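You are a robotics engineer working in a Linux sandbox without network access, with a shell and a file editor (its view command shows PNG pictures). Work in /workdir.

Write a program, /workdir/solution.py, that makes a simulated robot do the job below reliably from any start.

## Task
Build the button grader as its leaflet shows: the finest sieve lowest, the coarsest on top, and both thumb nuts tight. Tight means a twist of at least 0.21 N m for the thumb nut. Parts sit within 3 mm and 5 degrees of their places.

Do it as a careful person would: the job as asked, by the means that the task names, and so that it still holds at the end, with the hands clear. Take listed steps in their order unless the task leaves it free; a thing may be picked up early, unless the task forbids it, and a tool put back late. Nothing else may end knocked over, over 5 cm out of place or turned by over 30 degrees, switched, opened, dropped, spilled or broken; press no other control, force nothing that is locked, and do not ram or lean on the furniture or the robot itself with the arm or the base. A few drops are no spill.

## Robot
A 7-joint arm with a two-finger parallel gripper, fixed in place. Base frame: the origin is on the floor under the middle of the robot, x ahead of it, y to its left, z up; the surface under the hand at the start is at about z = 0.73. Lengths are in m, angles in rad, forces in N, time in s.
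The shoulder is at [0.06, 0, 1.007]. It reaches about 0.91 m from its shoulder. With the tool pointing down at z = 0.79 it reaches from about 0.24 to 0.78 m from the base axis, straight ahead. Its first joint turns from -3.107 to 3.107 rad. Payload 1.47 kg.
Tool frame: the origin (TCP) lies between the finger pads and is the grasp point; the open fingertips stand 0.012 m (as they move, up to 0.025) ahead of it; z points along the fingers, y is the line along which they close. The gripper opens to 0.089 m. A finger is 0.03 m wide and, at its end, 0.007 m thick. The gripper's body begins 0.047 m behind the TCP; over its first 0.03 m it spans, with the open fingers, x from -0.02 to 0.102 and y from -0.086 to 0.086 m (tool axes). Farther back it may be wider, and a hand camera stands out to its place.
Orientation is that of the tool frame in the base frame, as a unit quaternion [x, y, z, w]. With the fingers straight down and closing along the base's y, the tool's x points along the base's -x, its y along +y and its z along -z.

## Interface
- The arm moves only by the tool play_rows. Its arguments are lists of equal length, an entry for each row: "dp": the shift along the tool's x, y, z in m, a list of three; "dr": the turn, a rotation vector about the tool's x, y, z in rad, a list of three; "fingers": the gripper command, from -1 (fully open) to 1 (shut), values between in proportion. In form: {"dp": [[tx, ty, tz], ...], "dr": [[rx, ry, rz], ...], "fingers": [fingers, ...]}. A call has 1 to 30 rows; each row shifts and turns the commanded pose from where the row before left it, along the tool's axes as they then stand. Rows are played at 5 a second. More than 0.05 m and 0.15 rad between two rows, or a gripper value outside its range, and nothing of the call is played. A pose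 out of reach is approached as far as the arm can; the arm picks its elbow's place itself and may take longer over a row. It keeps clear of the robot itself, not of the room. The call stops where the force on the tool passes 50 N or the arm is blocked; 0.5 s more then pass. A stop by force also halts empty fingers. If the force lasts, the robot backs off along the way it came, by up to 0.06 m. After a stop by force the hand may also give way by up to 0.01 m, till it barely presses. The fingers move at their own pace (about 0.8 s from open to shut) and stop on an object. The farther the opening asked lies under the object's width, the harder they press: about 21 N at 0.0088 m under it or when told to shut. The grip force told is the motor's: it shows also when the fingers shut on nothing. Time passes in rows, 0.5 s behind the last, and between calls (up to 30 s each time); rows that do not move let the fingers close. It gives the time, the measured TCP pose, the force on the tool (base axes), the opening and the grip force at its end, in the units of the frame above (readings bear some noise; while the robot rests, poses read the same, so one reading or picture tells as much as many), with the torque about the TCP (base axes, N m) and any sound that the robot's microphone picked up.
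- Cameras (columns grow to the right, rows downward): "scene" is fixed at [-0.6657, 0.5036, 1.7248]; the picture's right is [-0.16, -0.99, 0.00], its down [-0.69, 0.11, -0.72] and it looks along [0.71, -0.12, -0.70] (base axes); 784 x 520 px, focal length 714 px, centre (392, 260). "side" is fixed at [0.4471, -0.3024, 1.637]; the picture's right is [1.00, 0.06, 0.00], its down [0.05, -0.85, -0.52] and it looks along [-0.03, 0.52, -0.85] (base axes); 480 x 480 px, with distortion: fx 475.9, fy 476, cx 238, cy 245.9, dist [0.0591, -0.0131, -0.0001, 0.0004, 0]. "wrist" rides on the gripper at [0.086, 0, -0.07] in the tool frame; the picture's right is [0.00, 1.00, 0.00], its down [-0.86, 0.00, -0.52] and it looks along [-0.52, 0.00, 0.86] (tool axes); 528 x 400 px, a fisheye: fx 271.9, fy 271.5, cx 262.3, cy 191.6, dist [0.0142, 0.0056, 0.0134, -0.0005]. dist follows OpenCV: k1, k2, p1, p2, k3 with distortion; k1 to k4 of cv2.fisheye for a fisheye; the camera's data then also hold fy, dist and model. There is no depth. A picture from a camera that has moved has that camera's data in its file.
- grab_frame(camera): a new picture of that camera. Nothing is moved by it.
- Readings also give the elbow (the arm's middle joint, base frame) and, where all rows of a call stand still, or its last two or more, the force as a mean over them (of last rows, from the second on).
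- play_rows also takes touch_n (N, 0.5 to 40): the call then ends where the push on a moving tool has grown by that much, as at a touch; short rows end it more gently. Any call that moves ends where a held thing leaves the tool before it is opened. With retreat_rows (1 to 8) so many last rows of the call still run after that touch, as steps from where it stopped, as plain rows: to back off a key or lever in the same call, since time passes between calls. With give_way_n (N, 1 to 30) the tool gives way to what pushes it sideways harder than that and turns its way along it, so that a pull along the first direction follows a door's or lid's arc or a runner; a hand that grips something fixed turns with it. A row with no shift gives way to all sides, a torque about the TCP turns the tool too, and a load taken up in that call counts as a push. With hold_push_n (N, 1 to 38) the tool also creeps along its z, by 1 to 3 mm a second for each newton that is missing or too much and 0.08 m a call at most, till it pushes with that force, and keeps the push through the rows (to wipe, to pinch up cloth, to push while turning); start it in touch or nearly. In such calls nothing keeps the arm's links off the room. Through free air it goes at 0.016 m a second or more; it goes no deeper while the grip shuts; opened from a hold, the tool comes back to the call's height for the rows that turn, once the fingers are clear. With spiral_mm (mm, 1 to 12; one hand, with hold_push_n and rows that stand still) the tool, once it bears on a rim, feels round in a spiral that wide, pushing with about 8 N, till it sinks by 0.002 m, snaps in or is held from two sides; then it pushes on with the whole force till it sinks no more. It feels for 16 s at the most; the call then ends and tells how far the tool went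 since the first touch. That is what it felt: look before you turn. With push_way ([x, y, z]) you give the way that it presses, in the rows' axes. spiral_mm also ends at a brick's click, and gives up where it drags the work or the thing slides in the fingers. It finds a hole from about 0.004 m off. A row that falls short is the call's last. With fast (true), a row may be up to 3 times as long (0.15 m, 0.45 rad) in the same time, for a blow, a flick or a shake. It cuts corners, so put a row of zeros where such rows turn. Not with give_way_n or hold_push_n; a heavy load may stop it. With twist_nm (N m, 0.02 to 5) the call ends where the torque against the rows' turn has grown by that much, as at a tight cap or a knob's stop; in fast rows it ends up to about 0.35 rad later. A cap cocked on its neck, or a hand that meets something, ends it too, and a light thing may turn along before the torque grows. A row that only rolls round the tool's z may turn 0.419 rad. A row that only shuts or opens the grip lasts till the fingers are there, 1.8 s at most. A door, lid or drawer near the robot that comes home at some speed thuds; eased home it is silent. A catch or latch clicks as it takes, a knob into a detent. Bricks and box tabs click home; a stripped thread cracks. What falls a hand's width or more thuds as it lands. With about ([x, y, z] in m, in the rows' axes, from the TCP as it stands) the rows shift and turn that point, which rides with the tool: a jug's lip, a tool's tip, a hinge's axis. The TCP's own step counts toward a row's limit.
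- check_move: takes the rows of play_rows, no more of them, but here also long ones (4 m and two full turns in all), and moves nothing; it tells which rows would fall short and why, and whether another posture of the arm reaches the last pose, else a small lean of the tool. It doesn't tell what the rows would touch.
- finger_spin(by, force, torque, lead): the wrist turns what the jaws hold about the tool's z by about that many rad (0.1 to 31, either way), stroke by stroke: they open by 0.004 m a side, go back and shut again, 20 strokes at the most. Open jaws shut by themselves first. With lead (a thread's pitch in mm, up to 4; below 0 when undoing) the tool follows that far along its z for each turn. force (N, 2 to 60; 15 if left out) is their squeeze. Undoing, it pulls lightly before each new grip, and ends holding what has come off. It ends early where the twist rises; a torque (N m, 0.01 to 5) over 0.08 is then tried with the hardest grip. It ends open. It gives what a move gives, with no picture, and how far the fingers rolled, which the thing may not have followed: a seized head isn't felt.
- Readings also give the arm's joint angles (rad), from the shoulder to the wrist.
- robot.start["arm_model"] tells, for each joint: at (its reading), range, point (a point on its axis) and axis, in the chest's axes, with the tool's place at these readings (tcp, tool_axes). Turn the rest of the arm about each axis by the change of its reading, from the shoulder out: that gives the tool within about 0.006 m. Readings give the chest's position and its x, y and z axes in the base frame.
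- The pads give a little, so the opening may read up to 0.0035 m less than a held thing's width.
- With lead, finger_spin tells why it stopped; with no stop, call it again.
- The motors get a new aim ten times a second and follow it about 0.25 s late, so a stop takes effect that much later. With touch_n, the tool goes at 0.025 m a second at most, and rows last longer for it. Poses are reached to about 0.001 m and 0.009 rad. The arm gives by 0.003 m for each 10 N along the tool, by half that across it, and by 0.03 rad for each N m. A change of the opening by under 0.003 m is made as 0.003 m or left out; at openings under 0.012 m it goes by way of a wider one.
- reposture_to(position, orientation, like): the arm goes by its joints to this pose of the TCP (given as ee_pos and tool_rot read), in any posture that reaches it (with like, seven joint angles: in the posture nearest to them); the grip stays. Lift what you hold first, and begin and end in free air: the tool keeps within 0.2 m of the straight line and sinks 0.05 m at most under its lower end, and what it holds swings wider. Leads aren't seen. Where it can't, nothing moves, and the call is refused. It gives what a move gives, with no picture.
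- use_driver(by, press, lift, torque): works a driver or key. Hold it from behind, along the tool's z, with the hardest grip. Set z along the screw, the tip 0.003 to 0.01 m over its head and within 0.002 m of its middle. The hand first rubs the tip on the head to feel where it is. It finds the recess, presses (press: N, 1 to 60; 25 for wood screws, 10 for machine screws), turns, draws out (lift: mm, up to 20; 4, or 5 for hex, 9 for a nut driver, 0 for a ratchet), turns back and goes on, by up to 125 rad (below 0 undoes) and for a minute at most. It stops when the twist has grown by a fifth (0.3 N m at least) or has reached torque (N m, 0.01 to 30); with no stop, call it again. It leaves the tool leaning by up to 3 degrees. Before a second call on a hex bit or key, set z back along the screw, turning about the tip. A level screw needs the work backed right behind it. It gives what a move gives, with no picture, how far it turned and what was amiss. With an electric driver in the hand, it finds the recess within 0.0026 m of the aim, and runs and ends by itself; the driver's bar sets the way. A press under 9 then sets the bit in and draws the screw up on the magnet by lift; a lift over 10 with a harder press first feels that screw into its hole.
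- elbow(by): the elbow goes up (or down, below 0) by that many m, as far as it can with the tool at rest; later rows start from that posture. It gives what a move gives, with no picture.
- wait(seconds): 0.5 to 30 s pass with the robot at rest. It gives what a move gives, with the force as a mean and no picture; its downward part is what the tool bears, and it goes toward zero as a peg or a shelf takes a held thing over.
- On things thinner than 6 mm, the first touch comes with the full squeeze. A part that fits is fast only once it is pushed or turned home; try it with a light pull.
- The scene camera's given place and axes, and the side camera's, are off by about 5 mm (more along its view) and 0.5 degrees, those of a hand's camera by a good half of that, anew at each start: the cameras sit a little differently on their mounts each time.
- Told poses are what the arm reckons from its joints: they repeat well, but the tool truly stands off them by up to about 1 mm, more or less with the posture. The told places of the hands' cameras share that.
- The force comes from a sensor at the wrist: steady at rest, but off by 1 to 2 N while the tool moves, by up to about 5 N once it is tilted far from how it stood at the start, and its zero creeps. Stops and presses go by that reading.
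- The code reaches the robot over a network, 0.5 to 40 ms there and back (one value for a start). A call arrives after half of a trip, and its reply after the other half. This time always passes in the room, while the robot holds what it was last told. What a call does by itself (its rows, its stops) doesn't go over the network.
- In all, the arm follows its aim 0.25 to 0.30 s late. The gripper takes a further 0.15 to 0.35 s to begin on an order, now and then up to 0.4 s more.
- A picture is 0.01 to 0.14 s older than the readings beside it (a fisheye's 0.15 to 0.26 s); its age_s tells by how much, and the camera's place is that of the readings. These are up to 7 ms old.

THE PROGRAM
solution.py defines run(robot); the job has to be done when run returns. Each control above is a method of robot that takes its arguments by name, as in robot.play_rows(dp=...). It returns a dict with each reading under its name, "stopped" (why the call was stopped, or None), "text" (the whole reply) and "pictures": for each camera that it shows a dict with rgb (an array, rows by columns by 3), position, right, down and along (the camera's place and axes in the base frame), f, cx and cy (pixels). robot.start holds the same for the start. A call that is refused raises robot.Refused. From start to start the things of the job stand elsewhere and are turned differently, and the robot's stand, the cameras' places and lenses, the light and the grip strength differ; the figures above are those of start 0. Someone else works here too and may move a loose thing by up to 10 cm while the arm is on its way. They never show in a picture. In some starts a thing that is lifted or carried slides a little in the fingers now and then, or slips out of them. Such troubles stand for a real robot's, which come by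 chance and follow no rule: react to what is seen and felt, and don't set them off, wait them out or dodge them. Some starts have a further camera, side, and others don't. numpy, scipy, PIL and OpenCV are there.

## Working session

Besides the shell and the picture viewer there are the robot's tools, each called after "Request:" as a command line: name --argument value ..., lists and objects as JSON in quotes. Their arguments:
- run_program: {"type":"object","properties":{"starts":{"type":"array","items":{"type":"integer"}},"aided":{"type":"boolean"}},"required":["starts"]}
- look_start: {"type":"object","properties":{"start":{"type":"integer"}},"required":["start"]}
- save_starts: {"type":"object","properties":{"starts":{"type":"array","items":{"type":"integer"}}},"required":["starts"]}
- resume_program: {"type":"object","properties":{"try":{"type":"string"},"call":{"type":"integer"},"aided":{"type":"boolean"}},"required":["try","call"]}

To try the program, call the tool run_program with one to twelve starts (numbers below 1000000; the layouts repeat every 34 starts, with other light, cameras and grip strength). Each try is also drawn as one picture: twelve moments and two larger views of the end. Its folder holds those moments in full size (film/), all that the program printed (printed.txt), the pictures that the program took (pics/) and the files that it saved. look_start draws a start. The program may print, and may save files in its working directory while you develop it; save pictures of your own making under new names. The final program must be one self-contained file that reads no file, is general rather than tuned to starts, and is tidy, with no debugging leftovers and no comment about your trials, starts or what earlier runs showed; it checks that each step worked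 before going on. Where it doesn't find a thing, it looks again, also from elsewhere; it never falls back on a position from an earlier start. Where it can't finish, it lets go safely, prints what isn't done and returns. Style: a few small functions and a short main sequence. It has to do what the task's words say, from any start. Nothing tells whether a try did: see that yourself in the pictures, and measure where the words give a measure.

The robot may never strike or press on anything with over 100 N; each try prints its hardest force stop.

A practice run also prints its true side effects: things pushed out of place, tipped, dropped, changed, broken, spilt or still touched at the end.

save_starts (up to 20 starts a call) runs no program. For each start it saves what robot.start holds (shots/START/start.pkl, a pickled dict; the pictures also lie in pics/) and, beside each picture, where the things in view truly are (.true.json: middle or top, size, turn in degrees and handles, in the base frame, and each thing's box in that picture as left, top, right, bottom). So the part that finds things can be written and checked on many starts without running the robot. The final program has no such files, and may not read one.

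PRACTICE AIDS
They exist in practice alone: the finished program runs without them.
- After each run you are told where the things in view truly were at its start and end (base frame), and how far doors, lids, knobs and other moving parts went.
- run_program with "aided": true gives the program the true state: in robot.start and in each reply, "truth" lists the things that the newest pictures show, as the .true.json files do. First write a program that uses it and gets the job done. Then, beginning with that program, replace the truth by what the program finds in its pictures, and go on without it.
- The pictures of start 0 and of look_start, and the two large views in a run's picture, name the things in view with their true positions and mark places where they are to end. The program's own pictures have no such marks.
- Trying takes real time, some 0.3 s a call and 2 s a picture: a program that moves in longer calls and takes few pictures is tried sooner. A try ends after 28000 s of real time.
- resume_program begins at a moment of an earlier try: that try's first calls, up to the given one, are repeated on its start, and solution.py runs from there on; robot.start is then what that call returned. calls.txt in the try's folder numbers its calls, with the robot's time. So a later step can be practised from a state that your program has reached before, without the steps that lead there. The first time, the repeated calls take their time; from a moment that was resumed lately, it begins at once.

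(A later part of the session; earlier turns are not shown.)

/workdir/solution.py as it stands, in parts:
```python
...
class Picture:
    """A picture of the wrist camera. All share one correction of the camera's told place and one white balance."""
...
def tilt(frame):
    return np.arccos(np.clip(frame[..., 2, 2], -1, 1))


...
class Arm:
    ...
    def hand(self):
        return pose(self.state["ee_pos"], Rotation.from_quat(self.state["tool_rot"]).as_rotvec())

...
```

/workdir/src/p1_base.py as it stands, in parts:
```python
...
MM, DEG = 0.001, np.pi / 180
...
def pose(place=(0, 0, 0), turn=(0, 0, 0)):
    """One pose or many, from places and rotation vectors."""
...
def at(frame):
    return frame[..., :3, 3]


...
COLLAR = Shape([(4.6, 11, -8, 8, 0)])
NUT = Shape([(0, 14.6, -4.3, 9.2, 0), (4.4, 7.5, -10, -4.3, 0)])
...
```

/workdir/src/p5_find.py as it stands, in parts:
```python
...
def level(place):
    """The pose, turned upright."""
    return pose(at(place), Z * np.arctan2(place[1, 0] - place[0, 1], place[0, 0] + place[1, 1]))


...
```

```bash
cd /workdir; cat src/p6_handle.py
```

```text
# ---------------------------------------------------------------- taking and placing

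TURNS = np.arange(24) * 15 * DEG
THREAD = 7.3 * MM  # a thumb nut's way from the start of its thread to the collar
TWIST = 0.3  # N m, where 0.21 counts as tight
WIDTH = {SIEVE: 5.4 * MM, PAN: 5.4 * MM, COVER: 31 * MM, BAR: 26 * MM, COLLAR: 22 * MM, NUT: 29.5 * MM}


def grasps(shape):
    """Grips on a part, and the hand's pose while the fingers close: a ring tips up into a hand that leans to reach it."""
    if shape in (SIEVE, PAN):
        point, choices = (0, -48.7, -2), (TURNS, [0, 180], [0, 10, 18, 26], [0], [0], [0])
    elif shape is COVER:
        point, choices = (0, 0, 0), (TURNS, [0], [0], [0, -12, 12], [0], [0, -3])
    elif shape is BAR:
        point, choices = (0, 0, -4), ([0, np.pi], [0], [0], [0], [0, -20, 20], [0, -3])
    else:
        point, choices = (0, 0, 3 * (shape is NUT)), (TURNS, [0], [0], np.arange(-170, 180, 10), [-8, -4, 0, 4, 8], [-1, 1, 3, 5, 8])
    turn, flip, lean, pitch, aside, depth = grid(*choices).T
    tips = spin(turn) @ pose(np.multiply(point, MM))
    hand = tool(flip * DEG, pitch * DEG) @ pose(np.stack([-aside * MM, 0 * aside, depth * MM - fingertip(WIDTH[shape])], 1))
    return tips @ hand, tips @ spin(lean * DEG, X) @ hand


def pad_contact(shape, grips):
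    """The share of a small part's widest flank that lies on the finger pads."""
    x, _, z = np.moveaxis(moved(inv(grips), np.outer(np.linspace(*shape.tubes[0, 2:4], 15), Z)), -1, 0)
    return ((abs(x) < 13.5 * MM) & (z < fingertip(WIDTH[shape]) - MM)).mean(-1)


def standing(shape, grips):
    """To put a part down: the hand's lean, the part's tilt at that, the TCP's height, and how far the part then falls."""
    wanted = np.arctan2(-grips[..., 2, 0], -grips[..., 2, 2])
    lean = np.clip(wanted, -60 * DEG, 25 * DEG)
    spheres = hand_spheres(WIDTH[shape] + 0.01)
    part = -moved(tool(0, lean) @ inv(grips), shape.points)[..., 2].min(-1)
    hand = MM - (moved(tool(0, lean), spheres[:, :3])[..., 2] - spheres[:, 3]).min(-1)
    return lean, abs(wanted - lean), np.maximum(part, hand), np.maximum(hand - part, 0)


def square(part, grips):
    """Whether the part sits straight enough in the fingers to go on the grader; a nut has to spin about the tool's axis."""
    lean, aside = np.pi - tilt(grips), norm(at(grips)[..., :2], axis=-1)
    return (lean < 6 * DEG) & (aside < 3 * MM) if part.shape is NUT else lean < 15 * DEG


def seat_turns(bench, part, grip):
    """The turns about the part's axis at which the hand can put it on the grader, best first."""
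    turns = np.array({SIEVE: [0], BAR: [0, np.pi]}.get(part.shape, TURNS))
    hands = bench.base.pose @ part.seat @ spin(turns) @ grip
    spheres, above = hand_spheres(WIDTH[part.shape] + 0.02), lifted(hands, part.entry + 0.02)
    room = np.minimum(bench.clearance(above, spheres, [part]), bench.clearance(lifted(hands, 0.015), spheres, [part]))
    good = reachable(hands) & reachable(above) & (room > 12 * MM) & square(part, grip)
    behind = at(inv(bench.base.pose) @ hands)[:, 1] / 0.05
    return turns[good][np.argsort((abs(attitude(hands)[1]) / 3 + behind)[good])]


def plan_grasp(bench, part):
    """Grasps that are free and in reach, best first, as (grip, hand, opening); one that can't go on the grader stands it up."""
    shape, (grips, closing) = part.shape, grasps(part.shape)
    hands = part.pose @ closing
    if shape is COLLAR:
        grips, hands = np.vstack([grips, grips]), np.vstack([hands, part.pose @ spin(np.pi, Y) @ closing])
    contact = pad_contact(shape, grips) if shape.size < 0.03 else np.ones(len(grips))
    good = (tilt(hands) > 115 * DEG) & (contact > 0.45) & reachable(hands) & reachable(lifted(hands, 0.05))
    grips, hands, contact = grips[good], hands[good], contact[good]
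    _, askew, _, fall = standing(shape, grips)
    cost = (np.pi - tilt(hands)) * 2 + abs(attitude(hands)[1]) * 0.3 - 3 * contact + askew * 5 + fall * 600
    cost += 10 * ~square(part, grips) + (np.pi - tilt(grips)) + 40 * abs(at(inv(grips))[:, 0])
    options = []
    for slack in 0.02, 0.007:
        opening = WIDTH[shape] + slack
        spheres = np.vstack([hand_spheres(opening), hand_spheres(WIDTH[shape])[:30]])
        gap = bench.clearance(hands, spheres, [part])
        room = bench.clearance(hands @ pose(-0.015 * Z), spheres, [part])
        total = cost + 2 * ramp(gap, 3 * MM, MM) + 2 * ramp(room, 15 * MM, 3 * MM) + 1.5 * (slack < 0.01)
        options += [(total[k], grips[k], hands[k], opening) for k in np.flatnonzero((gap > 1.2 * MM) & (room > 3 * MM))]
    options = sorted(options, key=lambda option: option[0])[:100]
    if shape is SIEVE:
        options.sort(key=lambda option: not len(seat_turns(bench, part, option[1])))
    return [option[1:] for option in options]


def close_on(bench, part):
    """Goes to the part, checks that it is still there, and shuts the fingers on it."""
    arm, options = bench.arm, plan_grasp(bench, part)[:12]
    if not options:
        raise Trouble("there is no room to take it")
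    arm.grip(WIDTH[part.shape] + 0.03)
    grip, hand, opening = options[travel(bench, [hand @ pose(-0.055 * Z) for _, hand, _ in options])]
    pictures, screens, spread = [arm.picture()], bench.screens([part]), np.array([2 * MM, 2 * MM, 0.5 * MM, 0, 0, 0])
    found = search(part.shape, part.colour, [part.pose], spread, pictures, screens, rounds=6, coarse=2.0)
    if quality(part.shape, part.colour, found, pictures, screens) < 0.7 * CLEAR[part.shape]:
        raise Trouble("it has moved")
    shift = pose(at(polish([(part.shape, ALONE)], found, spread / 4, pictures, screens)) - at(part.pose))
    hand, part.pose = shift @ hand, shift @ part.pose
    arm.grip(opening)
    if not arm.move(hand @ pose(-0.025 * Z), 0.015) or not arm.move(hand, 0.005, touch_n=5):
        if norm(at(arm.hand) - at(hand)) > 3 * MM:
            raise Trouble("the fingers met something")
    missed = pose(at(arm.hand) - at(hand))
    arm.grip(0)
    bench.held, bench.grip = part, grip @ pose((inv(hand) @ missed @ hand)[:3, 3] * [1, 0, 1])
    if not holding(bench):
        raise Trouble("the fingers didn't get it")


def holding(bench):
    return bench.held is not None and bench.arm.fingers == 1 and abs(bench.arm.opening - WIDTH[bench.held.shape]) < 3.5 * MM


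def measure_grip(bench, picture):
    """Where the held part sits in the fingers now."""
    part, hand = bench.held, bench.arm.hand
    if not holding(bench):
        raise Trouble("it slipped out of the fingers")
    spread = freedom(part.shape, 2 * MM)
    found = search(part.shape, part.colour, [hand @ inv(bench.grip)], spread * [1, 1, 0.3, 0.5, 0.5, 0.3], [picture], rounds=8, coarse=2.0)
    if quality(part.shape, part.colour, found, [picture]) < 0.7 * CLEAR[part.shape]:
        raise Trouble("it sits askew in the fingers")
    found = polish([(part.shape, ALONE)], found, spread * [1, 1, 0.1, 0.3, 0.3, 0.3], [picture])
    bench.grip = inv(found) @ hand


def pick(bench, part):
    close_on(bench, part)
    arm = bench.arm
    if not arm.move(lifted(arm.aim, 0.04), 0.015):
        raise Trouble(arm.state["stopped"])
    picture = arm.picture()
    measure_grip(bench, picture)
    if part.shape is SIEVE:
        bench.grip = spin(-mesh_turn(arm.hand @ inv(bench.grip), [picture])) @ bench.grip


def let_go(bench):
    """Opens the fingers a little and draws the hand back."""
    arm, part = bench.arm, bench.held
    if part:
        part.pose, bench.held = arm.hand @ inv(bench.grip), None
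        arm.grip(WIDTH[part.shape] + 0.014)
    arm.move(arm.aim @ pose(-0.015 * Z), 0.008)
    arm.move(lifted(arm.aim, 0.04), 0.02)


def set_down(bench):
    """Stands the held part on a free spot of the board, as upright as the hand can lean."""
    arm, part = bench.arm, bench.held
    lean, _, height, _ = standing(part.shape, bench.grip)
    spots = bench.board.pose @ pose(grid(np.arange(-0.36, 0.37, 0.03), np.arange(-0.09, 0.1, 0.03), [BOARD.boxes[0, 3]]))
    room = np.min([thing.shape.distance(moved(inv(thing.pose), at(spots) + 0.008 * Z)) for thing in bench.things([bench.board])], 0)
    spots, room = (values[room > part.shape.size + 0.015] for values in (spots, room))
    number, turn = grid(np.arange(len(spots)), TURNS).T
    number, hands = number.astype(int), tool(turn, lean)
    middle = at(hands @ inv(bench.grip)) * [1, 1, 0]
    hands = pose(at(spots)[number] - middle + Z * height) @ hands
    cost = norm(at(hands) - at(arm.aim), axis=1) * 3 + abs(attitude(hands)[1]) / 2 + 4 * ramp(room[number] - part.shape.size, 0.06, 0.015)
    cost += 10 * ramp(norm(at(hands) - SHOULDER, axis=1), 0.65, 0.75)
    good = reachable(hands) & (bench.clearance(hands, bench.load(), [bench.board]) > 8 * MM)
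    hands = hands[good][np.argsort(cost[good])][::3]
    hand = hands[travel(bench, lifted(hands, 0.025))]
    arm.move(lifted(hand, -6 * MM), 0.004, touch_n=3)
    let_go(bench)
    part.pose = pose(at(part.pose))


def lower(bench, part, turn):
    """Lowers the held part onto its seat by touch; where it lands on a rim, it is tried a little to each side."""
    arm = bench.arm
    start = THREAD if part.shape is NUT else 0
    goal = lifted(bench.base.pose @ part.seat @ spin(turn) @ bench.grip, start)
    if part.shape is NUT:
        upright = tool(attitude(goal)[1] + bearing(at(goal)) - np.pi)
        goal = pose(at(goal @ inv(bench.grip)) - at(upright @ inv(bench.grip))) @ upright
    ways = [spin(angle)[:3, 0] * far for far in (1.2 * MM, 2.4 * MM) for angle in np.array([0, 180, 60, 240, 120, 300]) * DEG]
    for shift in [0 * X, *ways]:
        aim = pose(level(goal @ spin(np.pi, X))[:3, :3] @ shift) @ goal
        arm.trim(lifted(aim, part.entry - start + 3 * MM))
        for push in 3, 6, 10:
            arm.move(lifted(arm.aim, aim[2, 3] - 3 * MM - arm.aim[2, 3]), 0.003, touch_n=push)
            left = arm.hand[2, 3] - goal[2, 3]
            if not holding(bench):
                raise Trouble("it slipped out of the fingers")
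            if left < 2.2 * MM:
                return
            if left > part.entry - start - 4 * MM:
                break
        arm.move(lifted(arm.aim, part.entry - start + 3 * MM - left), 0.005)
    raise Trouble("it doesn't go onto its seat")


def put_on(bench, part, turn):
    """Brings the held part over its seat, from the front where it goes between the posts, and lowers it."""
    arm = bench.arm
    fronts = [0.125, 0] if part.shape in (PAN, SIEVE, COVER) else [0.03] if part.shape is BAR else [0]
    for front in fronts:
        travel(bench, [bench.base.pose @ pose([0, -front, part.entry + 0.014]) @ part.seat @ spin(turn) @ bench.grip])
        picture = arm.picture()
        measure_grip(bench, picture)
        find_grader(bench, [picture])
    lower(bench, part, turn)


def tighten(bench):
    """Spins the held nut down till it resists with the twist asked for."""
    arm, height = bench.arm, bench.arm.hand[2, 3]
    for _ in range(8):
        arm.state = arm.robot.finger_spin(by=25, force=15, torque=TWIST, lead=1.25)
        arm.aim, arm.fingers = arm.hand, 1 - arm.opening / 0.0444
        if arm.state["stopped"] or height - arm.hand[2, 3] > THREAD + 4 * MM:
            break
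    if "torque" not in (arm.state["stopped"] or ""):
        raise Trouble(arm.state["stopped"] or "it spins without getting tight")


def seated(bench, part, slack=0.0):
    """Whether the part's pose is that of its seat; it may stand higher by the slack."""
    off = inv(bench.base.pose @ part.seat) @ part.pose
    turned = abs(np.arctan2(off[1, 0], off[0, 0])) > 4 * DEG and part.shape is SIEVE
    leaning = tilt(off) > (9 if part.shape.size < 0.03 else 3) * DEG
    return norm(at(off)[:2]) < 2.5 * MM and -3 * MM < off[2, 3] < 2.5 * MM + slack and not leaning and not turned


def confirm(bench, part):
    """One more picture, with the hand drawn back, shows whether the part has stayed on its seat."""
    pictures, screens, spread = [bench.arm.picture()], bench.screens([part]), freedom(part.shape, 2 * MM)
    found = search(part.shape, part.colour, [part.pose], spread, pictures, screens, rounds=8, coarse=2.0)
    part.pose = polish([(part.shape, ALONE)], found, spread / 2, pictures, screens)
    find_grader(bench, pictures)
    return quality(part.shape, part.colour, part.pose, pictures, screens) > 0.7 * CLEAR[part.shape] and seated(bench, part)


def recover(bench):
    """Frees the hand: a part that it still holds is put down on the board."""
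    if holding(bench):
        try:
            bench.arm.move(lifted(bench.arm.aim, 0.02), 0.01)
            return set_down(bench)
        except Trouble:
            if holding(bench):
                bench.arm.move(lifted(bench.arm.aim, -0.3), 0.01, touch_n=4)
    part = bench.held
    let_go(bench)
    if part and part.shape is not BAR:
        part.pose = None


def attempt(bench, part):
    """One go at a part; tells whether it is on its seat afterwards."""
    locate(bench, part)
    if seated(bench, part, THREAD + 2 * MM if part.shape is NUT else 0):
        if part.shape is not NUT:
            return True
        close_on(bench, part)
    else:
        pick(bench, part)
        turns = seat_turns(bench, part, bench.grip)
        if not len(turns):
            set_down(bench)
            return False
        put_on(bench, part, turns[0])
    if part.shape is NUT:
        tighten(bench)
    let_go(bench)
    return confirm(bench, part)


def install(bench, part):
    for _ in range(9):
        try:
            if attempt(bench, part):
                part.placed = True
                return
        except Trouble as trouble:
            print(f"{part.name}: {trouble}")
            recover(bench)
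    raise Lost("it can't be brought to its seat")


def run(robot):
    bench = Bench(robot)
    try:
        find_base(bench)
        survey(bench, calibrate(bench))
        for part in bench.parts:
            install(bench, part)
            print(f"{part.name}: in place")
    except (Trouble, Lost) as reason:
        print(f"Stopped, as {reason}. Not done:", ", ".join(part.name for part in bench.parts if not part.placed))
    bench.arm.move(lifted(bench.arm.aim, max(1.06 - bench.arm.aim[2, 3], 0.01)))
```

```bash
cd /workdir/dev; cat build.py dbg.py gather.py; echo ------; cat tv.py; echo -----; cat tw.py; echo ----; cat t6.py; echo ---; cat t5.py; cat v1.py
```

```text
import sys,glob
parts=sorted(glob.glob('/workdir/src/p[0-9]*.py'))
s=''.join(open(p).read() for p in parts)
for extra in sys.argv[1:]: s+='\n\n'+open(extra).read()
open('/workdir/solution.py','w').write(s.rstrip()+'\n')
print(len(s.splitlines()),'lines')
import pickle,time,sys
np.set_printoptions(suppress=True,linewidth=220,precision=1)
SHOTS=[]; TAG=['']; TRUTH={}
def vec(T): return np.r_[at(T)/MM,Rotation.from_matrix(T[:3,:3]).as_rotvec()/DEG]
def _picture(self):
    g=self.robot.grab_frame(camera='wrist'); g['tag']=TAG[0] or sys._getframe(1).f_code.co_name; g['state']={k:v for k,v in self.state.items() if k not in('pictures','truth')}
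    g['fix']=Picture.correction; g['balance']=Picture.balance
    with open('shots.pkl','ab') as f: pickle.dump(g,f)
    SHOTS.append(g['tag'])
    p=Picture(g['pictures']['wrist'],self.hand,self.opening); p.truth=g.get('truth',[]); p.number=len(SHOTS)-1; TRUTH['last']=p.truth
    return p
Arm.picture=_picture
def run(robot):
    b=Bench(robot); t=time.process_time()
    TAG[0]='first'; find_base(b); TAG[0]='cal'; calibrate(b)
    print('fix',vec(Picture.correction),'board',vec(inv(b.base.pose)@b.board.pose),time.process_time()-t)
    TAG[0]='over'; yaw=np.arctan2(b.base.pose[1,0],b.base.pose[0,0])
    for x in (-0.27,0,0.3):
        travel(b,[tool(yaw-np.pi/2,-20*DEG,at(b.board.pose@pose([x,0.05,0.4])))@pose(-CAMERA)]); b.arm.picture()
    T=robot.start['truth']+robot.grab_frame(camera='scene')['truth']+TRUTH['last']; T=list({(x['name'],tuple(x['centre'])):x for x in T}.values())
    x=[x for x in T if 'leaflet' in x['name'] or x['name'][:3]=='but'][0]
    b.leaflet.shape=Shape(boxes=[(210,70,-133,133)]); b.leaflet.pose=pose(x['centre'],Z*x['yaw']*DEG)
    for x in T:
        if x['name'] in('thumb nut','spacer collar','catch pan','orange sieve','blue sieve','green sieve','sieve cover'):
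            c=np.array(x['centre']); TAG[0]=x['name']; big=x['size'][0]>0.05
            for a in ([120,-120,0] if 'sieve' not in x['name'] else [120,-120]):
                try:
                    p=look(b,c,spin(bearing(c)+a*DEG)[:3,0]*(0.14 if big else 0.1)+Z*(0.18 if big else 0.14))
                    print(x['name'][:6],(at(p.camera)-c)/MM,end=' ')
                except Trouble as e: print(x['name'],a,e)
    print(time.process_time()-t)
------
import sys,pickle,time,glob,json
exec(open('/workdir/src/p1_base.py').read()); exec(open('/workdir/src/p2_vision.py').read())
from mont import mont
np.set_printoptions(suppress=True,linewidth=220,precision=2)
def handpose(st): return pose(st['ee_pos'],Rotation.from_quat(st['tool_rot']).as_rotvec())
def shots(run):
    out=[]
    with open(f'/workdir/runs/{run}/shots.pkl','rb') as f:
        while True:
            try: x=pickle.load(f)
            except EOFError: return out
            out+= x if isinstance(x,list) else [x]
def load(run):
    out=[]
    for s in shots(run):
        if 'wrist' not in s['pictures']: continue
        p=Picture(s['pictures']['wrist'],handpose(s['state']),s['state']['width']); p.tag=s.get('tag'); p.truth=s.get('truth',[]); p.raw=s; out.append(p)
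    return out
def tpose(x): return pose(x['centre'],Z*x['yaw']*DEG)
def draw(p,items,c=None,half=60,zoom=4,screens=()):
    im=np.clip(p.lens['rgb'][:,:,::-1]*1.25,0,255).astype(np.uint8); o=np.zeros(2)
    im=(im*(0.6+0.4*p.free[...,None])).astype(np.uint8)
    if c is not None:
        o=np.round(p.project(np.array([c]))[0])-half; M=np.float32([[1,0,-o[0]],[0,1,-o[1]]]); im=cv2.warpAffine(im,M,(2*half,2*half))
    im=cv2.resize(im,None,fx=zoom,fy=zoom,interpolation=cv2.INTER_CUBIC)
    for shape,T in items:
        _,uv,n,l=(a[0] for a in p.trace(shape,T[None],screens))
        for q,k in zip(uv[l>0],n[l>0]):
            q=(q-o+.5)*zoom-.5; t=k[::-1]*[1,-1]*2
            cv2.line(im,tuple(np.int32((q-t)*16)),tuple(np.int32((q+t)*16)),(255,0,255),1,cv2.LINE_AA,4)
    return im
def vec(T): return np.r_[at(T)/MM,Rotation.from_matrix(T[:3,:3]).as_rotvec()/DEG]
RUNS=['010_start%d'%s for s in (22,26,23,24,10,13)]
FLAT=np.array([15*MM,15*MM,0,0,0,8*DEG])
def find_truth(P,name):
    for p in P:
        for x in p.truth:
            if x['name']==name: return x
def calib(P,cal=None):
    Picture.correction=np.eye(4)
    x=find_truth(P,'grader base'); T=pose(np.array(x['centre'])*[1,1,0]+Z*.739,Z*x['yaw']*DEG)
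    cal=cal or [p for p in P if p.tag in('cal','over')]
    for reach in (6,3,2,1.5): T=polish([(BASE,np.eye(4))],T,FLAT,cal,reach=reach,calibrate=True)
    return T
import collections
class Resid:
    def __init__(s): s.A=collections.defaultdict(list)
    def add(s,shape,T,pics,screens=(),reach=1.5):
        for p in pics:
            pts,uv,n,l=(a[0] for a in p.trace(shape,T[None],screens)); ok=l>.3
            if not ok.any(): continue
            nf=len(shape.points); miss,tr=edge_offsets(p,uv[ok],n[ok],reach)
            for i,m,t in zip(np.flatnonzero(ok),miss,tr):
                q=pts[i]; key=None
                for bore,rad,z0,z1,x in shape.tubes:
                    r=np.hypot(q[0]-x,q[1])
                    if min(abs(r-bore),abs(r-rad))<1e-5 and z0-1e-6<=q[2]<=z1+1e-6: key=('c',round(r/MM,1),round(q[2]/MM,1) if i<nf else 'side'); out=np.array([q[0]-x,q[1],0])/r
                if key is None:
                    st=np.abs(shape.steps[i]).argmax()
                    if st==2: continue
                    key=('box','xy'[1-st],round(q[2]/MM,1)); out=np.eye(3)[1-st]*np.sign(q[1-st])
                J=(p.project(np.array([q+out*MM,q+Z*MM]),T)-uv[i])@n[i]
                s.A[key].append([*J,m,t])
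    def show(s):
        for k in sorted(s.A,key=str):
            a=np.array(s.A[k]); x=np.zeros(2)
            for _ in range(8):
                w=a[:,3]/(1+((a[:,2]-a[:,:2]@x)/.5)**2)**2; x=np.linalg.solve((a[:,:2].T*w)@a[:,:2]+np.eye(2)*.5,(a[:,:2].T*w)@a[:,2])
            print(k,'n',len(a),'trust',a[:,3].mean().round(2),'dr,dz',x,'sd',np.sqrt(np.sum(a[:,3]*(a[:,2]-a[:,:2]@x)**2)/a[:,3].sum()).round(2))
KIND={'catch pan':(PAN,'white'),'spacer collar':(COLLAR,'white'),'thumb nut':(NUT,'brass'),'sieve cover':(COVER,'black'),'clamp bar':(BAR,None),**{c+' sieve':(SIEVE,c) for c in('blue','green','yellow','orange','red')}}
def balance(P,T):
    p=[p for p in P if p.tag=='cal'][2]; g=moved(T,grid(np.arange(-.4,.4,.02),np.arange(-.2,.1,.02),[0])); uv=p.project(g)[None]
    ref=np.median(sample(p.rgb,uv)[sample(p.free,uv)>.5],0); Picture.balance=ref.mean()/ref
def tilt(T): return np.degrees(np.arccos(np.clip(T[2,2],-1,1)))
def groups(P):
    out=[]
    for p in P:
        if p.tag in KIND:
            xs=[x for x in p.truth if x['name']==p.tag]
            if not xs: continue
            x=min(xs,key=lambda x:norm(p.project(np.array([x['centre']]))[0]-[262,130])+1000*abs(norm((at(p.camera)-x['centre'])[:2])-.1))
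            if out and out[-1][0]['centre']==x['centre']: out[-1][1].append(p)
            else: out.append((x,[p]))
    return out
-----
from tv import *
_t=tilt
for f in sorted(glob.glob('/workdir/src/p[3-9]*.py')): exec(open(f).read())
class Fake:
    def __init__(s,st): s.start=st
    def check_move(s,**k): return {}
NAME={'cover':'sieve cover'}
def tname(p): return NAME.get(p.name,'spacer collar' if p.shape is COLLAR else 'thumb nut' if p.shape is NUT else p.name)
def offline(run):
    P=load(run); b=Bench(Fake(P[0].raw['state'])); pics=[p for p in P if p.tag in('cal','over','calibrate','overview')]
    if len(pics)>7 and run<'012': pics=pics[:2]+pics[3:]
    pics=pics[:7]; it=iter(pics); Picture.correction=np.eye(4)
    x=find_truth(P,'grader base'); b.base.pose=pose(np.array(x['centre'])*[1,1,0]+Z*.739,Z*x['yaw']*DEG)
    g=globals(); old=g['travel']; g['travel']=lambda *a:0; b.arm.picture=lambda:next(it)
    ov=calibrate(b); g['travel']=old
    return P,b,ov
----
from tw import *
for run in sorted([r[14:] for r in glob.glob('/workdir/runs/01[01]_*')],key=lambda r:r[9:]):
    if len(shots(run))<8: continue
    t=time.time(); P,b,ov=offline(run); t1=time.time(); survey(b,ov); t2=time.time()
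    T=[x for p in ov for x in p.truth]; x=find_truth(P,'button grader leaflet')
    out=f"{run} {t1-t:.1f} {t2-t1:.1f} leaf {None if b.leaflet.pose is None else vec(inv(pose(np.array(x['centre'])*[1,1,0]+Z*.73,Z*x['yaw']*DEG))@b.leaflet.pose).round()[:3]} "
    for p in b.parts:
        xs=[x for x in T if x['name']==tname(p)]
        out+=' -' if p.pose is None else ' %.0f'%min([norm(at(p.pose)-x['centre'])/MM for x in xs]+[999])
    for x,pics in groups(P) if run>'011' else []:
        p=[p for p in b.parts if tname(p)==x['name']][0]
        if p.shape is SIEVE:
            F=measure(b,p,pics); F=F@spin(mesh_turn(F,pics)); k=label_turn(F,p.colour,pics,b.screens([p]))
            out+=f" {p.colour} {None if k is None else round(np.degrees(wrap(vec(F)[5]*DEG+k-x['yaw']*DEG)),1)}"
    print(out)
---
from tv import *
RS=collections.defaultdict(Resid)
for run in ['011_start23','011_start9','011_start20']:
    P=load(run); B=calib(P); balance(P,B)
    for x,pics in groups(P):
        shape,col=KIND[x['name']]
        t=time.time(); c=np.array(x['centre'])+RANDOM.normal(size=3)*3*MM
        tl=[0,.2] if shape.size>.04 else [0,35*DEG,90*DEG,np.pi]
        G=[pose(c)@spin(y)@spin(k,Y) for k in tl for y in np.arange(0,2*np.pi,np.pi/6)]
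        sp=np.r_[[5*MM]*3,[min(5*MM/shape.size,.35)]*2,0]
        T=search(shape,col,G,sp,pics); T0=T
        T=polish([(shape,np.eye(4))],T,sp,pics); f,l=support(shape,col,T[None],pics)
        print(run[9:],x['name'][:9],len(pics),'err',((at(T)-x['centre'])/MM).round(1),'tilt',x['tilt'],round(tilt(T0),1),round(tilt(T),1),'q',f/l,round(time.time()-t,1))
        if x['tilt']==0:
            T=pose(np.r_[at(T)[:2],x['centre'][2]]); T=polish([(shape,np.eye(4))],T,sp*[1,1,0,0,0,0],pics)
            RS['sieve' if shape is SIEVE else x['name']].add(shape,T,pics)
for k in RS: print(k); RS[k].show()
import pickle,sys,cv2
from mont import mont
S=pickle.load(open(f'../runs/{sys.argv[1]}/shots.pkl','rb'))
idx=eval(sys.argv[2]) if len(sys.argv)>2 else range(len(S))
ims=[];L=[]
for i in idx:
    s=S[i]
    for k,p in s['pictures'].items(): ims.append(p['rgb'][:,:,::-1].copy()); L.append(f"{i} {s.get('tag','')}")
mont(ims,int(sys.argv[3]) if len(sys.argv)>3 else 3,'a.png',1.0,L)
```

View /workdir/start0/pics/000_scene.png

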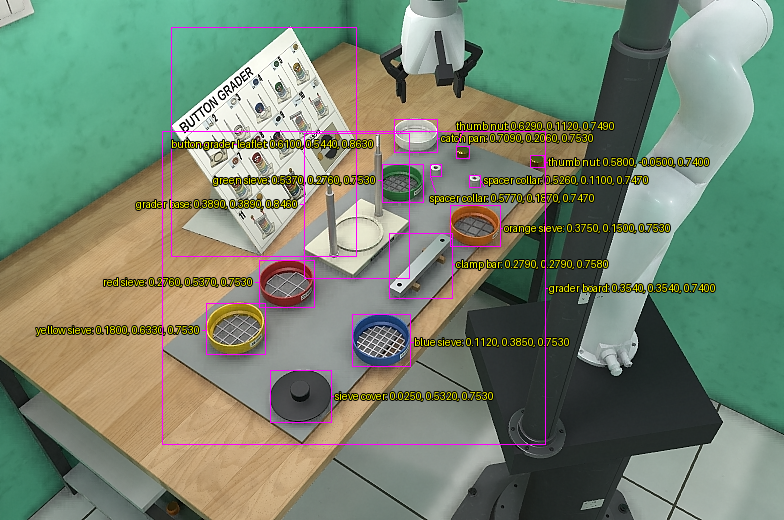

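```bash
cd /workdir/dev; cat > dbg.py <<'EOF'
import pickle,time,sys,traceback,builtins
np.set_printoptions(suppress=True,linewidth=220,precision=1)
SHOTS=[]; TAG=['']; TRUTH={'last':[]}; CALLS=[0]; BENCH=[None]; T0=time.process_time()
def vec(T): return np.r_[at(T)/MM,Rotation.from_matrix(T[:3,:3]).as_rotvec()/DEG]
def log(*a):
    with open('log.txt','a') as f: builtins.print(f"[c{CALLS[0]} p{len(SHOTS)} cpu{time.process_time()-T0:.0f}]",*a,file=f)
def print(*a):
    log('PRINT',*a)
    if 'in place' not in str(a[0]): builtins.print(*a)
def _picture(self):
    g=self.robot.grab_frame(camera='wrist'); g['tag']=TAG[0] or sys._getframe(1).f_code.co_name; g['state']={k:v for k,v in self.state.items() if k not in('pictures','truth')}
    g['fix']=Picture.correction; g['balance']=Picture.balance; b=BENCH[0]
    if b: g['world']={'things':[(t.name,t.pose,t.placed) for t in [b.base,b.board,b.leaflet,*b.rests,*b.parts]],'held':b.held.name if b.held else None,'grip':b.grip}
    with open('shots.pkl','ab') as f: pickle.dump(g,f)
    SHOTS.append(g['tag'])
    p=Picture(g['pictures']['wrist'],self.hand,self.opening); p.truth=g.get('truth',[]); p.number=len(SHOTS)-1; TRUTH['last']=p.truth
    return p
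Arm.picture=_picture
class Spy:
    def __init__(s,r): s.r=r; s.start=r.start; s.Refused=r.Refused
    def __getattr__(s,n):
        f=getattr(s.r,n)
        def g(**k):
            o=f(**k); CALLS[0]+=1
            if n=='check_move':
                if o.get('would fall short'): log('  short',str(o.get('would fall short'))[:150])
            elif n!='grab_frame' and (o.get('stopped') or 'touch_n' in k or n!='play_rows' or 'twist_nm' in k):
                log('  ',n,{a:b for a,b in k.items() if a not in('dp','dr','fingers')},'stopped:',o.get('stopped'),'pos',np.array(o['ee_pos'])/MM,'F',np.array(o['ft_force']),'Mz %.3f'%o['moment'][2],'w %.1f'%(o['width']/MM),'t',o['time_s'],o.get('sound',''))
            return o
        return g
def tname(p): return {'cover':'sieve cover','base':'grader base'}.get(p.name,'spacer collar' if p.shape is COLLAR else 'thumb nut' if p.shape is NUT else p.name)
def err(part,T):
    if T is None: return 'None'
    xs=[x for x in TRUTH['last'] if x['name']==tname(part)]
    s=f"at {at(T)/MM} tilt {tilt(T)/DEG:.1f} yaw {np.arctan2(level(T)[1,0],level(T)[0,0])/DEG:.1f}"
    if not xs: return s
    x=min(xs,key=lambda x:norm(at(T)-x['centre']))
    return s+f" | err {(at(T)-x['centre'])/MM} ttilt {x.get('tilt')} tyaw {x['yaw']}"
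def spy(name,after):
    f=globals().get(name)
    if f is None: return
    def g(*a,**k):
        try: r=f(*a,**k)
        except Trouble as e: log(name,'TROUBLE',e); raise
        log(name,after(r,*a)); return r
    globals()[name]=g
def _held(b): return f"{b.held.name} {err(b.held,b.arm.hand@inv(b.grip))} part-in-hand {vec(pose(at(inv(b.grip))))[:3]} lean {180-tilt(b.grip)/DEG:.1f} w {b.arm.opening/MM:.1f}"
def _off(b,p):
    return '' if p.pose is None else vec(inv(b.base.pose@p.seat)@p.pose)
spy('calibrate',lambda r,b:f"fix {vec(Picture.correction)} leaflet {b.leaflet.pose is not None}")
spy('survey',lambda r,b,*a:'\n'+'\n'.join(f"      {p.name} {err(p,p.pose)}" for p in b.parts if not p.placed))
spy('examine',lambda r,b,p,*a:f"{p.name} {err(p,p.pose)}")
spy('close_on',lambda r,b,*a:_held(b)+f" hand lean {180-tilt(b.arm.hand)/DEG:.0f}")
spy('measure_grip',lambda r,b,*a:_held(b))
spy('find_grader',lambda r,b,*a:err(b.base,b.base.pose))
spy('confirm',lambda r,b,p,*a:f"{p.name} {r} off {_off(b,p)} {err(p,p.pose)}")
spy('set_down',lambda r,*a:''); spy('lower',lambda r,*a:''); spy('tighten',lambda r,*a:''); spy('recover',lambda r,*a:'')
spy('label_turn',lambda r,*a:r)
_q=quality
def quality(shape,colour,*a,**k):
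    r=_q(shape,colour,*a,**k); log('     q',sys._getframe(1).f_code.co_name,colour,'%.2f'%r); return r
_Bench=Bench
def Bench(robot): BENCH[0]=_Bench(robot); return BENCH[0]
_run=run
def run(robot):
    try: _run(Spy(robot))
    except Exception: log(traceback.format_exc()); builtins.print(traceback.format_exc()[-900:])
    b=BENCH[0]; builtins.print('placed',sum(p.placed for p in b.parts),'calls',CALLS[0],'pics',len(SHOTS),'cpu %.0f'%(time.process_time()-T0),'t',b.arm.state['time_s'])
EOF
sed -i '/^import functools$/d' ../src/p1_base.py
python build.py dbg.py; python -c "import ast;ast.parse(open('/workdir/solution.py').read())"
```

```text
1142 lines
```

Request:
run_program --starts '[0,1]' --aided true

```text
start 0: the program ran to its end; ended at 1855 s after 1189 calls; force stops 57, the hardest at 63 N; side effects: none; picture: runs/012_start0/film.png
truly, at the start (base frame, m): catch pan middle [0.709, 0.206, 0.753], turned 129.0 degrees; blue sieve middle [0.112, 0.385, 0.753], turned -42.0 degrees; green sieve middle [0.537, 0.276, 0.753], turned -45.0 degrees; yellow sieve middle [0.18, 0.633, 0.753], turned -45.0 degrees; orange sieve middle [0.375, 0.15, 0.753], turned -41.0 degrees; red sieve middle [0.276, 0.537, 0.753], turned -45.0 degrees; sieve cover middle [0.025, 0.532, 0.753], turned 173.0 degrees; clamp bar middle [0.279, 0.279, 0.758], turned -45.0 degrees; spacer collar middle [0.526, 0.11, 0.747], turned -31.0 degrees; spacer collar middle [0.577, 0.187, 0.747], turned -44.0 degrees; thumb nut middle [0.629, 0.112, 0.749], turned -105.0 degrees; thumb nut middle [0.58, -0.05, 0.74], turned 28.0 degrees; grader base middle [0.389, 0.389, 0.846], turned -45.0 degrees; grader board middle [0.354, 0.354, 0.74], turned -45.0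 degrees; button grader leaflet middle [0.61, 0.544, 0.863], turned -34.0 degrees
truly, at the end (base frame, m): catch pan middle [0.388, 0.387, 0.769], turned 68.0 degrees; blue sieve middle [0.387, 0.386, 0.79], turned -45.0 degrees; green sieve middle [0.388, 0.386, 0.811], turned -45.0 degrees; yellow sieve middle [0.388, 0.387, 0.832], turned -45.0 degrees; orange sieve middle [0.389, 0.387, 0.853], turned -45.0 degrees; red sieve middle [0.387, 0.387, 0.874], turned -45.0 degrees; sieve cover middle [0.387, 0.387, 0.895], turned 125.0 degrees; clamp bar middle [0.389, 0.387, 0.917], turned -45.0 degrees; spacer collar middle [0.335, 0.439, 0.932], turned 14.0 degrees; spacer collar middle [0.441, 0.335, 0.932], turned -14.0 degrees; thumb nut middle [0.44, 0.335, 0.95], turned -96.0 degrees; thumb nut middle [0.539, 0.033, 0.754], turned 90.0 degrees; grader base middle [0.388, 0.387, 0.846], turned -45.0 degrees; grader board middle [0.352, 0.353, 0.74], turned -45.0 degrees; button grader leaflet middle [0.61, 0.544, 0.863], turned -34.0 degrees
yellow sieve: it doesn't go onto its seat
yellow sieve: it doesn't go onto its seat
yellow sieve: it doesn't go onto its seat
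yellow sieve: it doesn't go onto its seat
right thumb nut: stopped in row 5: the held thing left the tool; the commanded pose is now the measured one
right thumb nut: it isn't where it was seen; looking again
left thumb nut: it isn't where it was seen; looking again
left thumb nut: it isn't where it was seen; looking again
left thumb nut: it isn't where it was seen; looking again
left thumb nut: it isn't where it was seen; looking again
left thumb nut: it isn't where it was seen; looking again
Stopped, as it isn't to be found. Not done: left thumb nut
placed 11 calls 1189 pics 186 cpu 276 t 1855.2

start 1: the program ran to its end; ended at 1281 s after 641 calls; force stops 0; side effects: none; picture: runs/012_start1/film.png
truly, at the start (base frame, m): catch pan middle [0.804, 0.175, 0.753], turned -59.0 degrees; blue sieve middle [0.233, 0.433, 0.753], turned -8.0 degrees; green sieve middle [0.643, 0.311, 0.753], turned -45.0 degrees; yellow sieve middle [0.286, 0.668, 0.753], turned -45.0 degrees; orange sieve middle [0.541, 0.209, 0.753], turned -45.0 degrees; red sieve middle [0.382, 0.573, 0.753], turned -45.0 degrees; sieve cover middle [0.113, 0.542, 0.753], turned 26.0 degrees; clamp bar middle [0.385, 0.315, 0.758], turned -45.0 degrees; spacer collar middle [0.755, 0.263, 0.747], turned -17.0 degrees; spacer collar middle [0.547, 0.092, 0.747], turned -104.0 degrees; thumb nut middle [0.706, 0.213, 0.749], turned 30.0 degrees; thumb nut middle [0.748, 0.051, 0.74], turned -30.0 degrees; grader board middle [0.46, 0.389, 0.74], turned -45.0 degrees; grader base middle [0.495, 0.424, 0.846], turned -45.0 degrees
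truly, at the end (base frame, m): catch pan middle [0.495, 0.425, 0.769], turned -74.0 degrees; blue sieve middle [0.495, 0.424, 0.79], turned -45.0 degrees; green sieve middle [0.495, 0.425, 0.811], turned -45.0 degrees; yellow sieve middle [0.496, 0.426, 0.832], turned -45.0 degrees; orange sieve middle [0.496, 0.425, 0.853], turned -45.0 degrees; red sieve middle [0.496, 0.426, 0.874], turned -45.0 degrees; sieve cover middle [0.497, 0.426, 0.895], turned -18.0 degrees; clamp bar middle [0.495, 0.424, 0.917], turned -45.0 degrees; spacer collar middle [0.443, 0.476, 0.932], turned -1.0 degrees; spacer collar middle [0.547, 0.372, 0.932], turned -90.0 degrees; thumb nut middle [0.443, 0.477, 0.95], turned 38.0 degrees; thumb nut middle [0.547, 0.372, 0.95], turned 23.0 degrees; grader base middle [0.495, 0.424, 0.846], turned -45.0 degrees; grader board middle [0.46, 0.389, 0.74], turned -45.0 degrees; button grader leaflet middle [0.694, 0.624, 0.863], turned -43.0 degrees
clamp bar: it doesn't go onto its seat
clamp bar: it isn't where it was seen; looking again
right collar: it isn't where it was seen; looking again
right collar: it isn't where it was seen; looking again
placed 12 calls 641 pics 136 cpu 145 t 1281.0
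```

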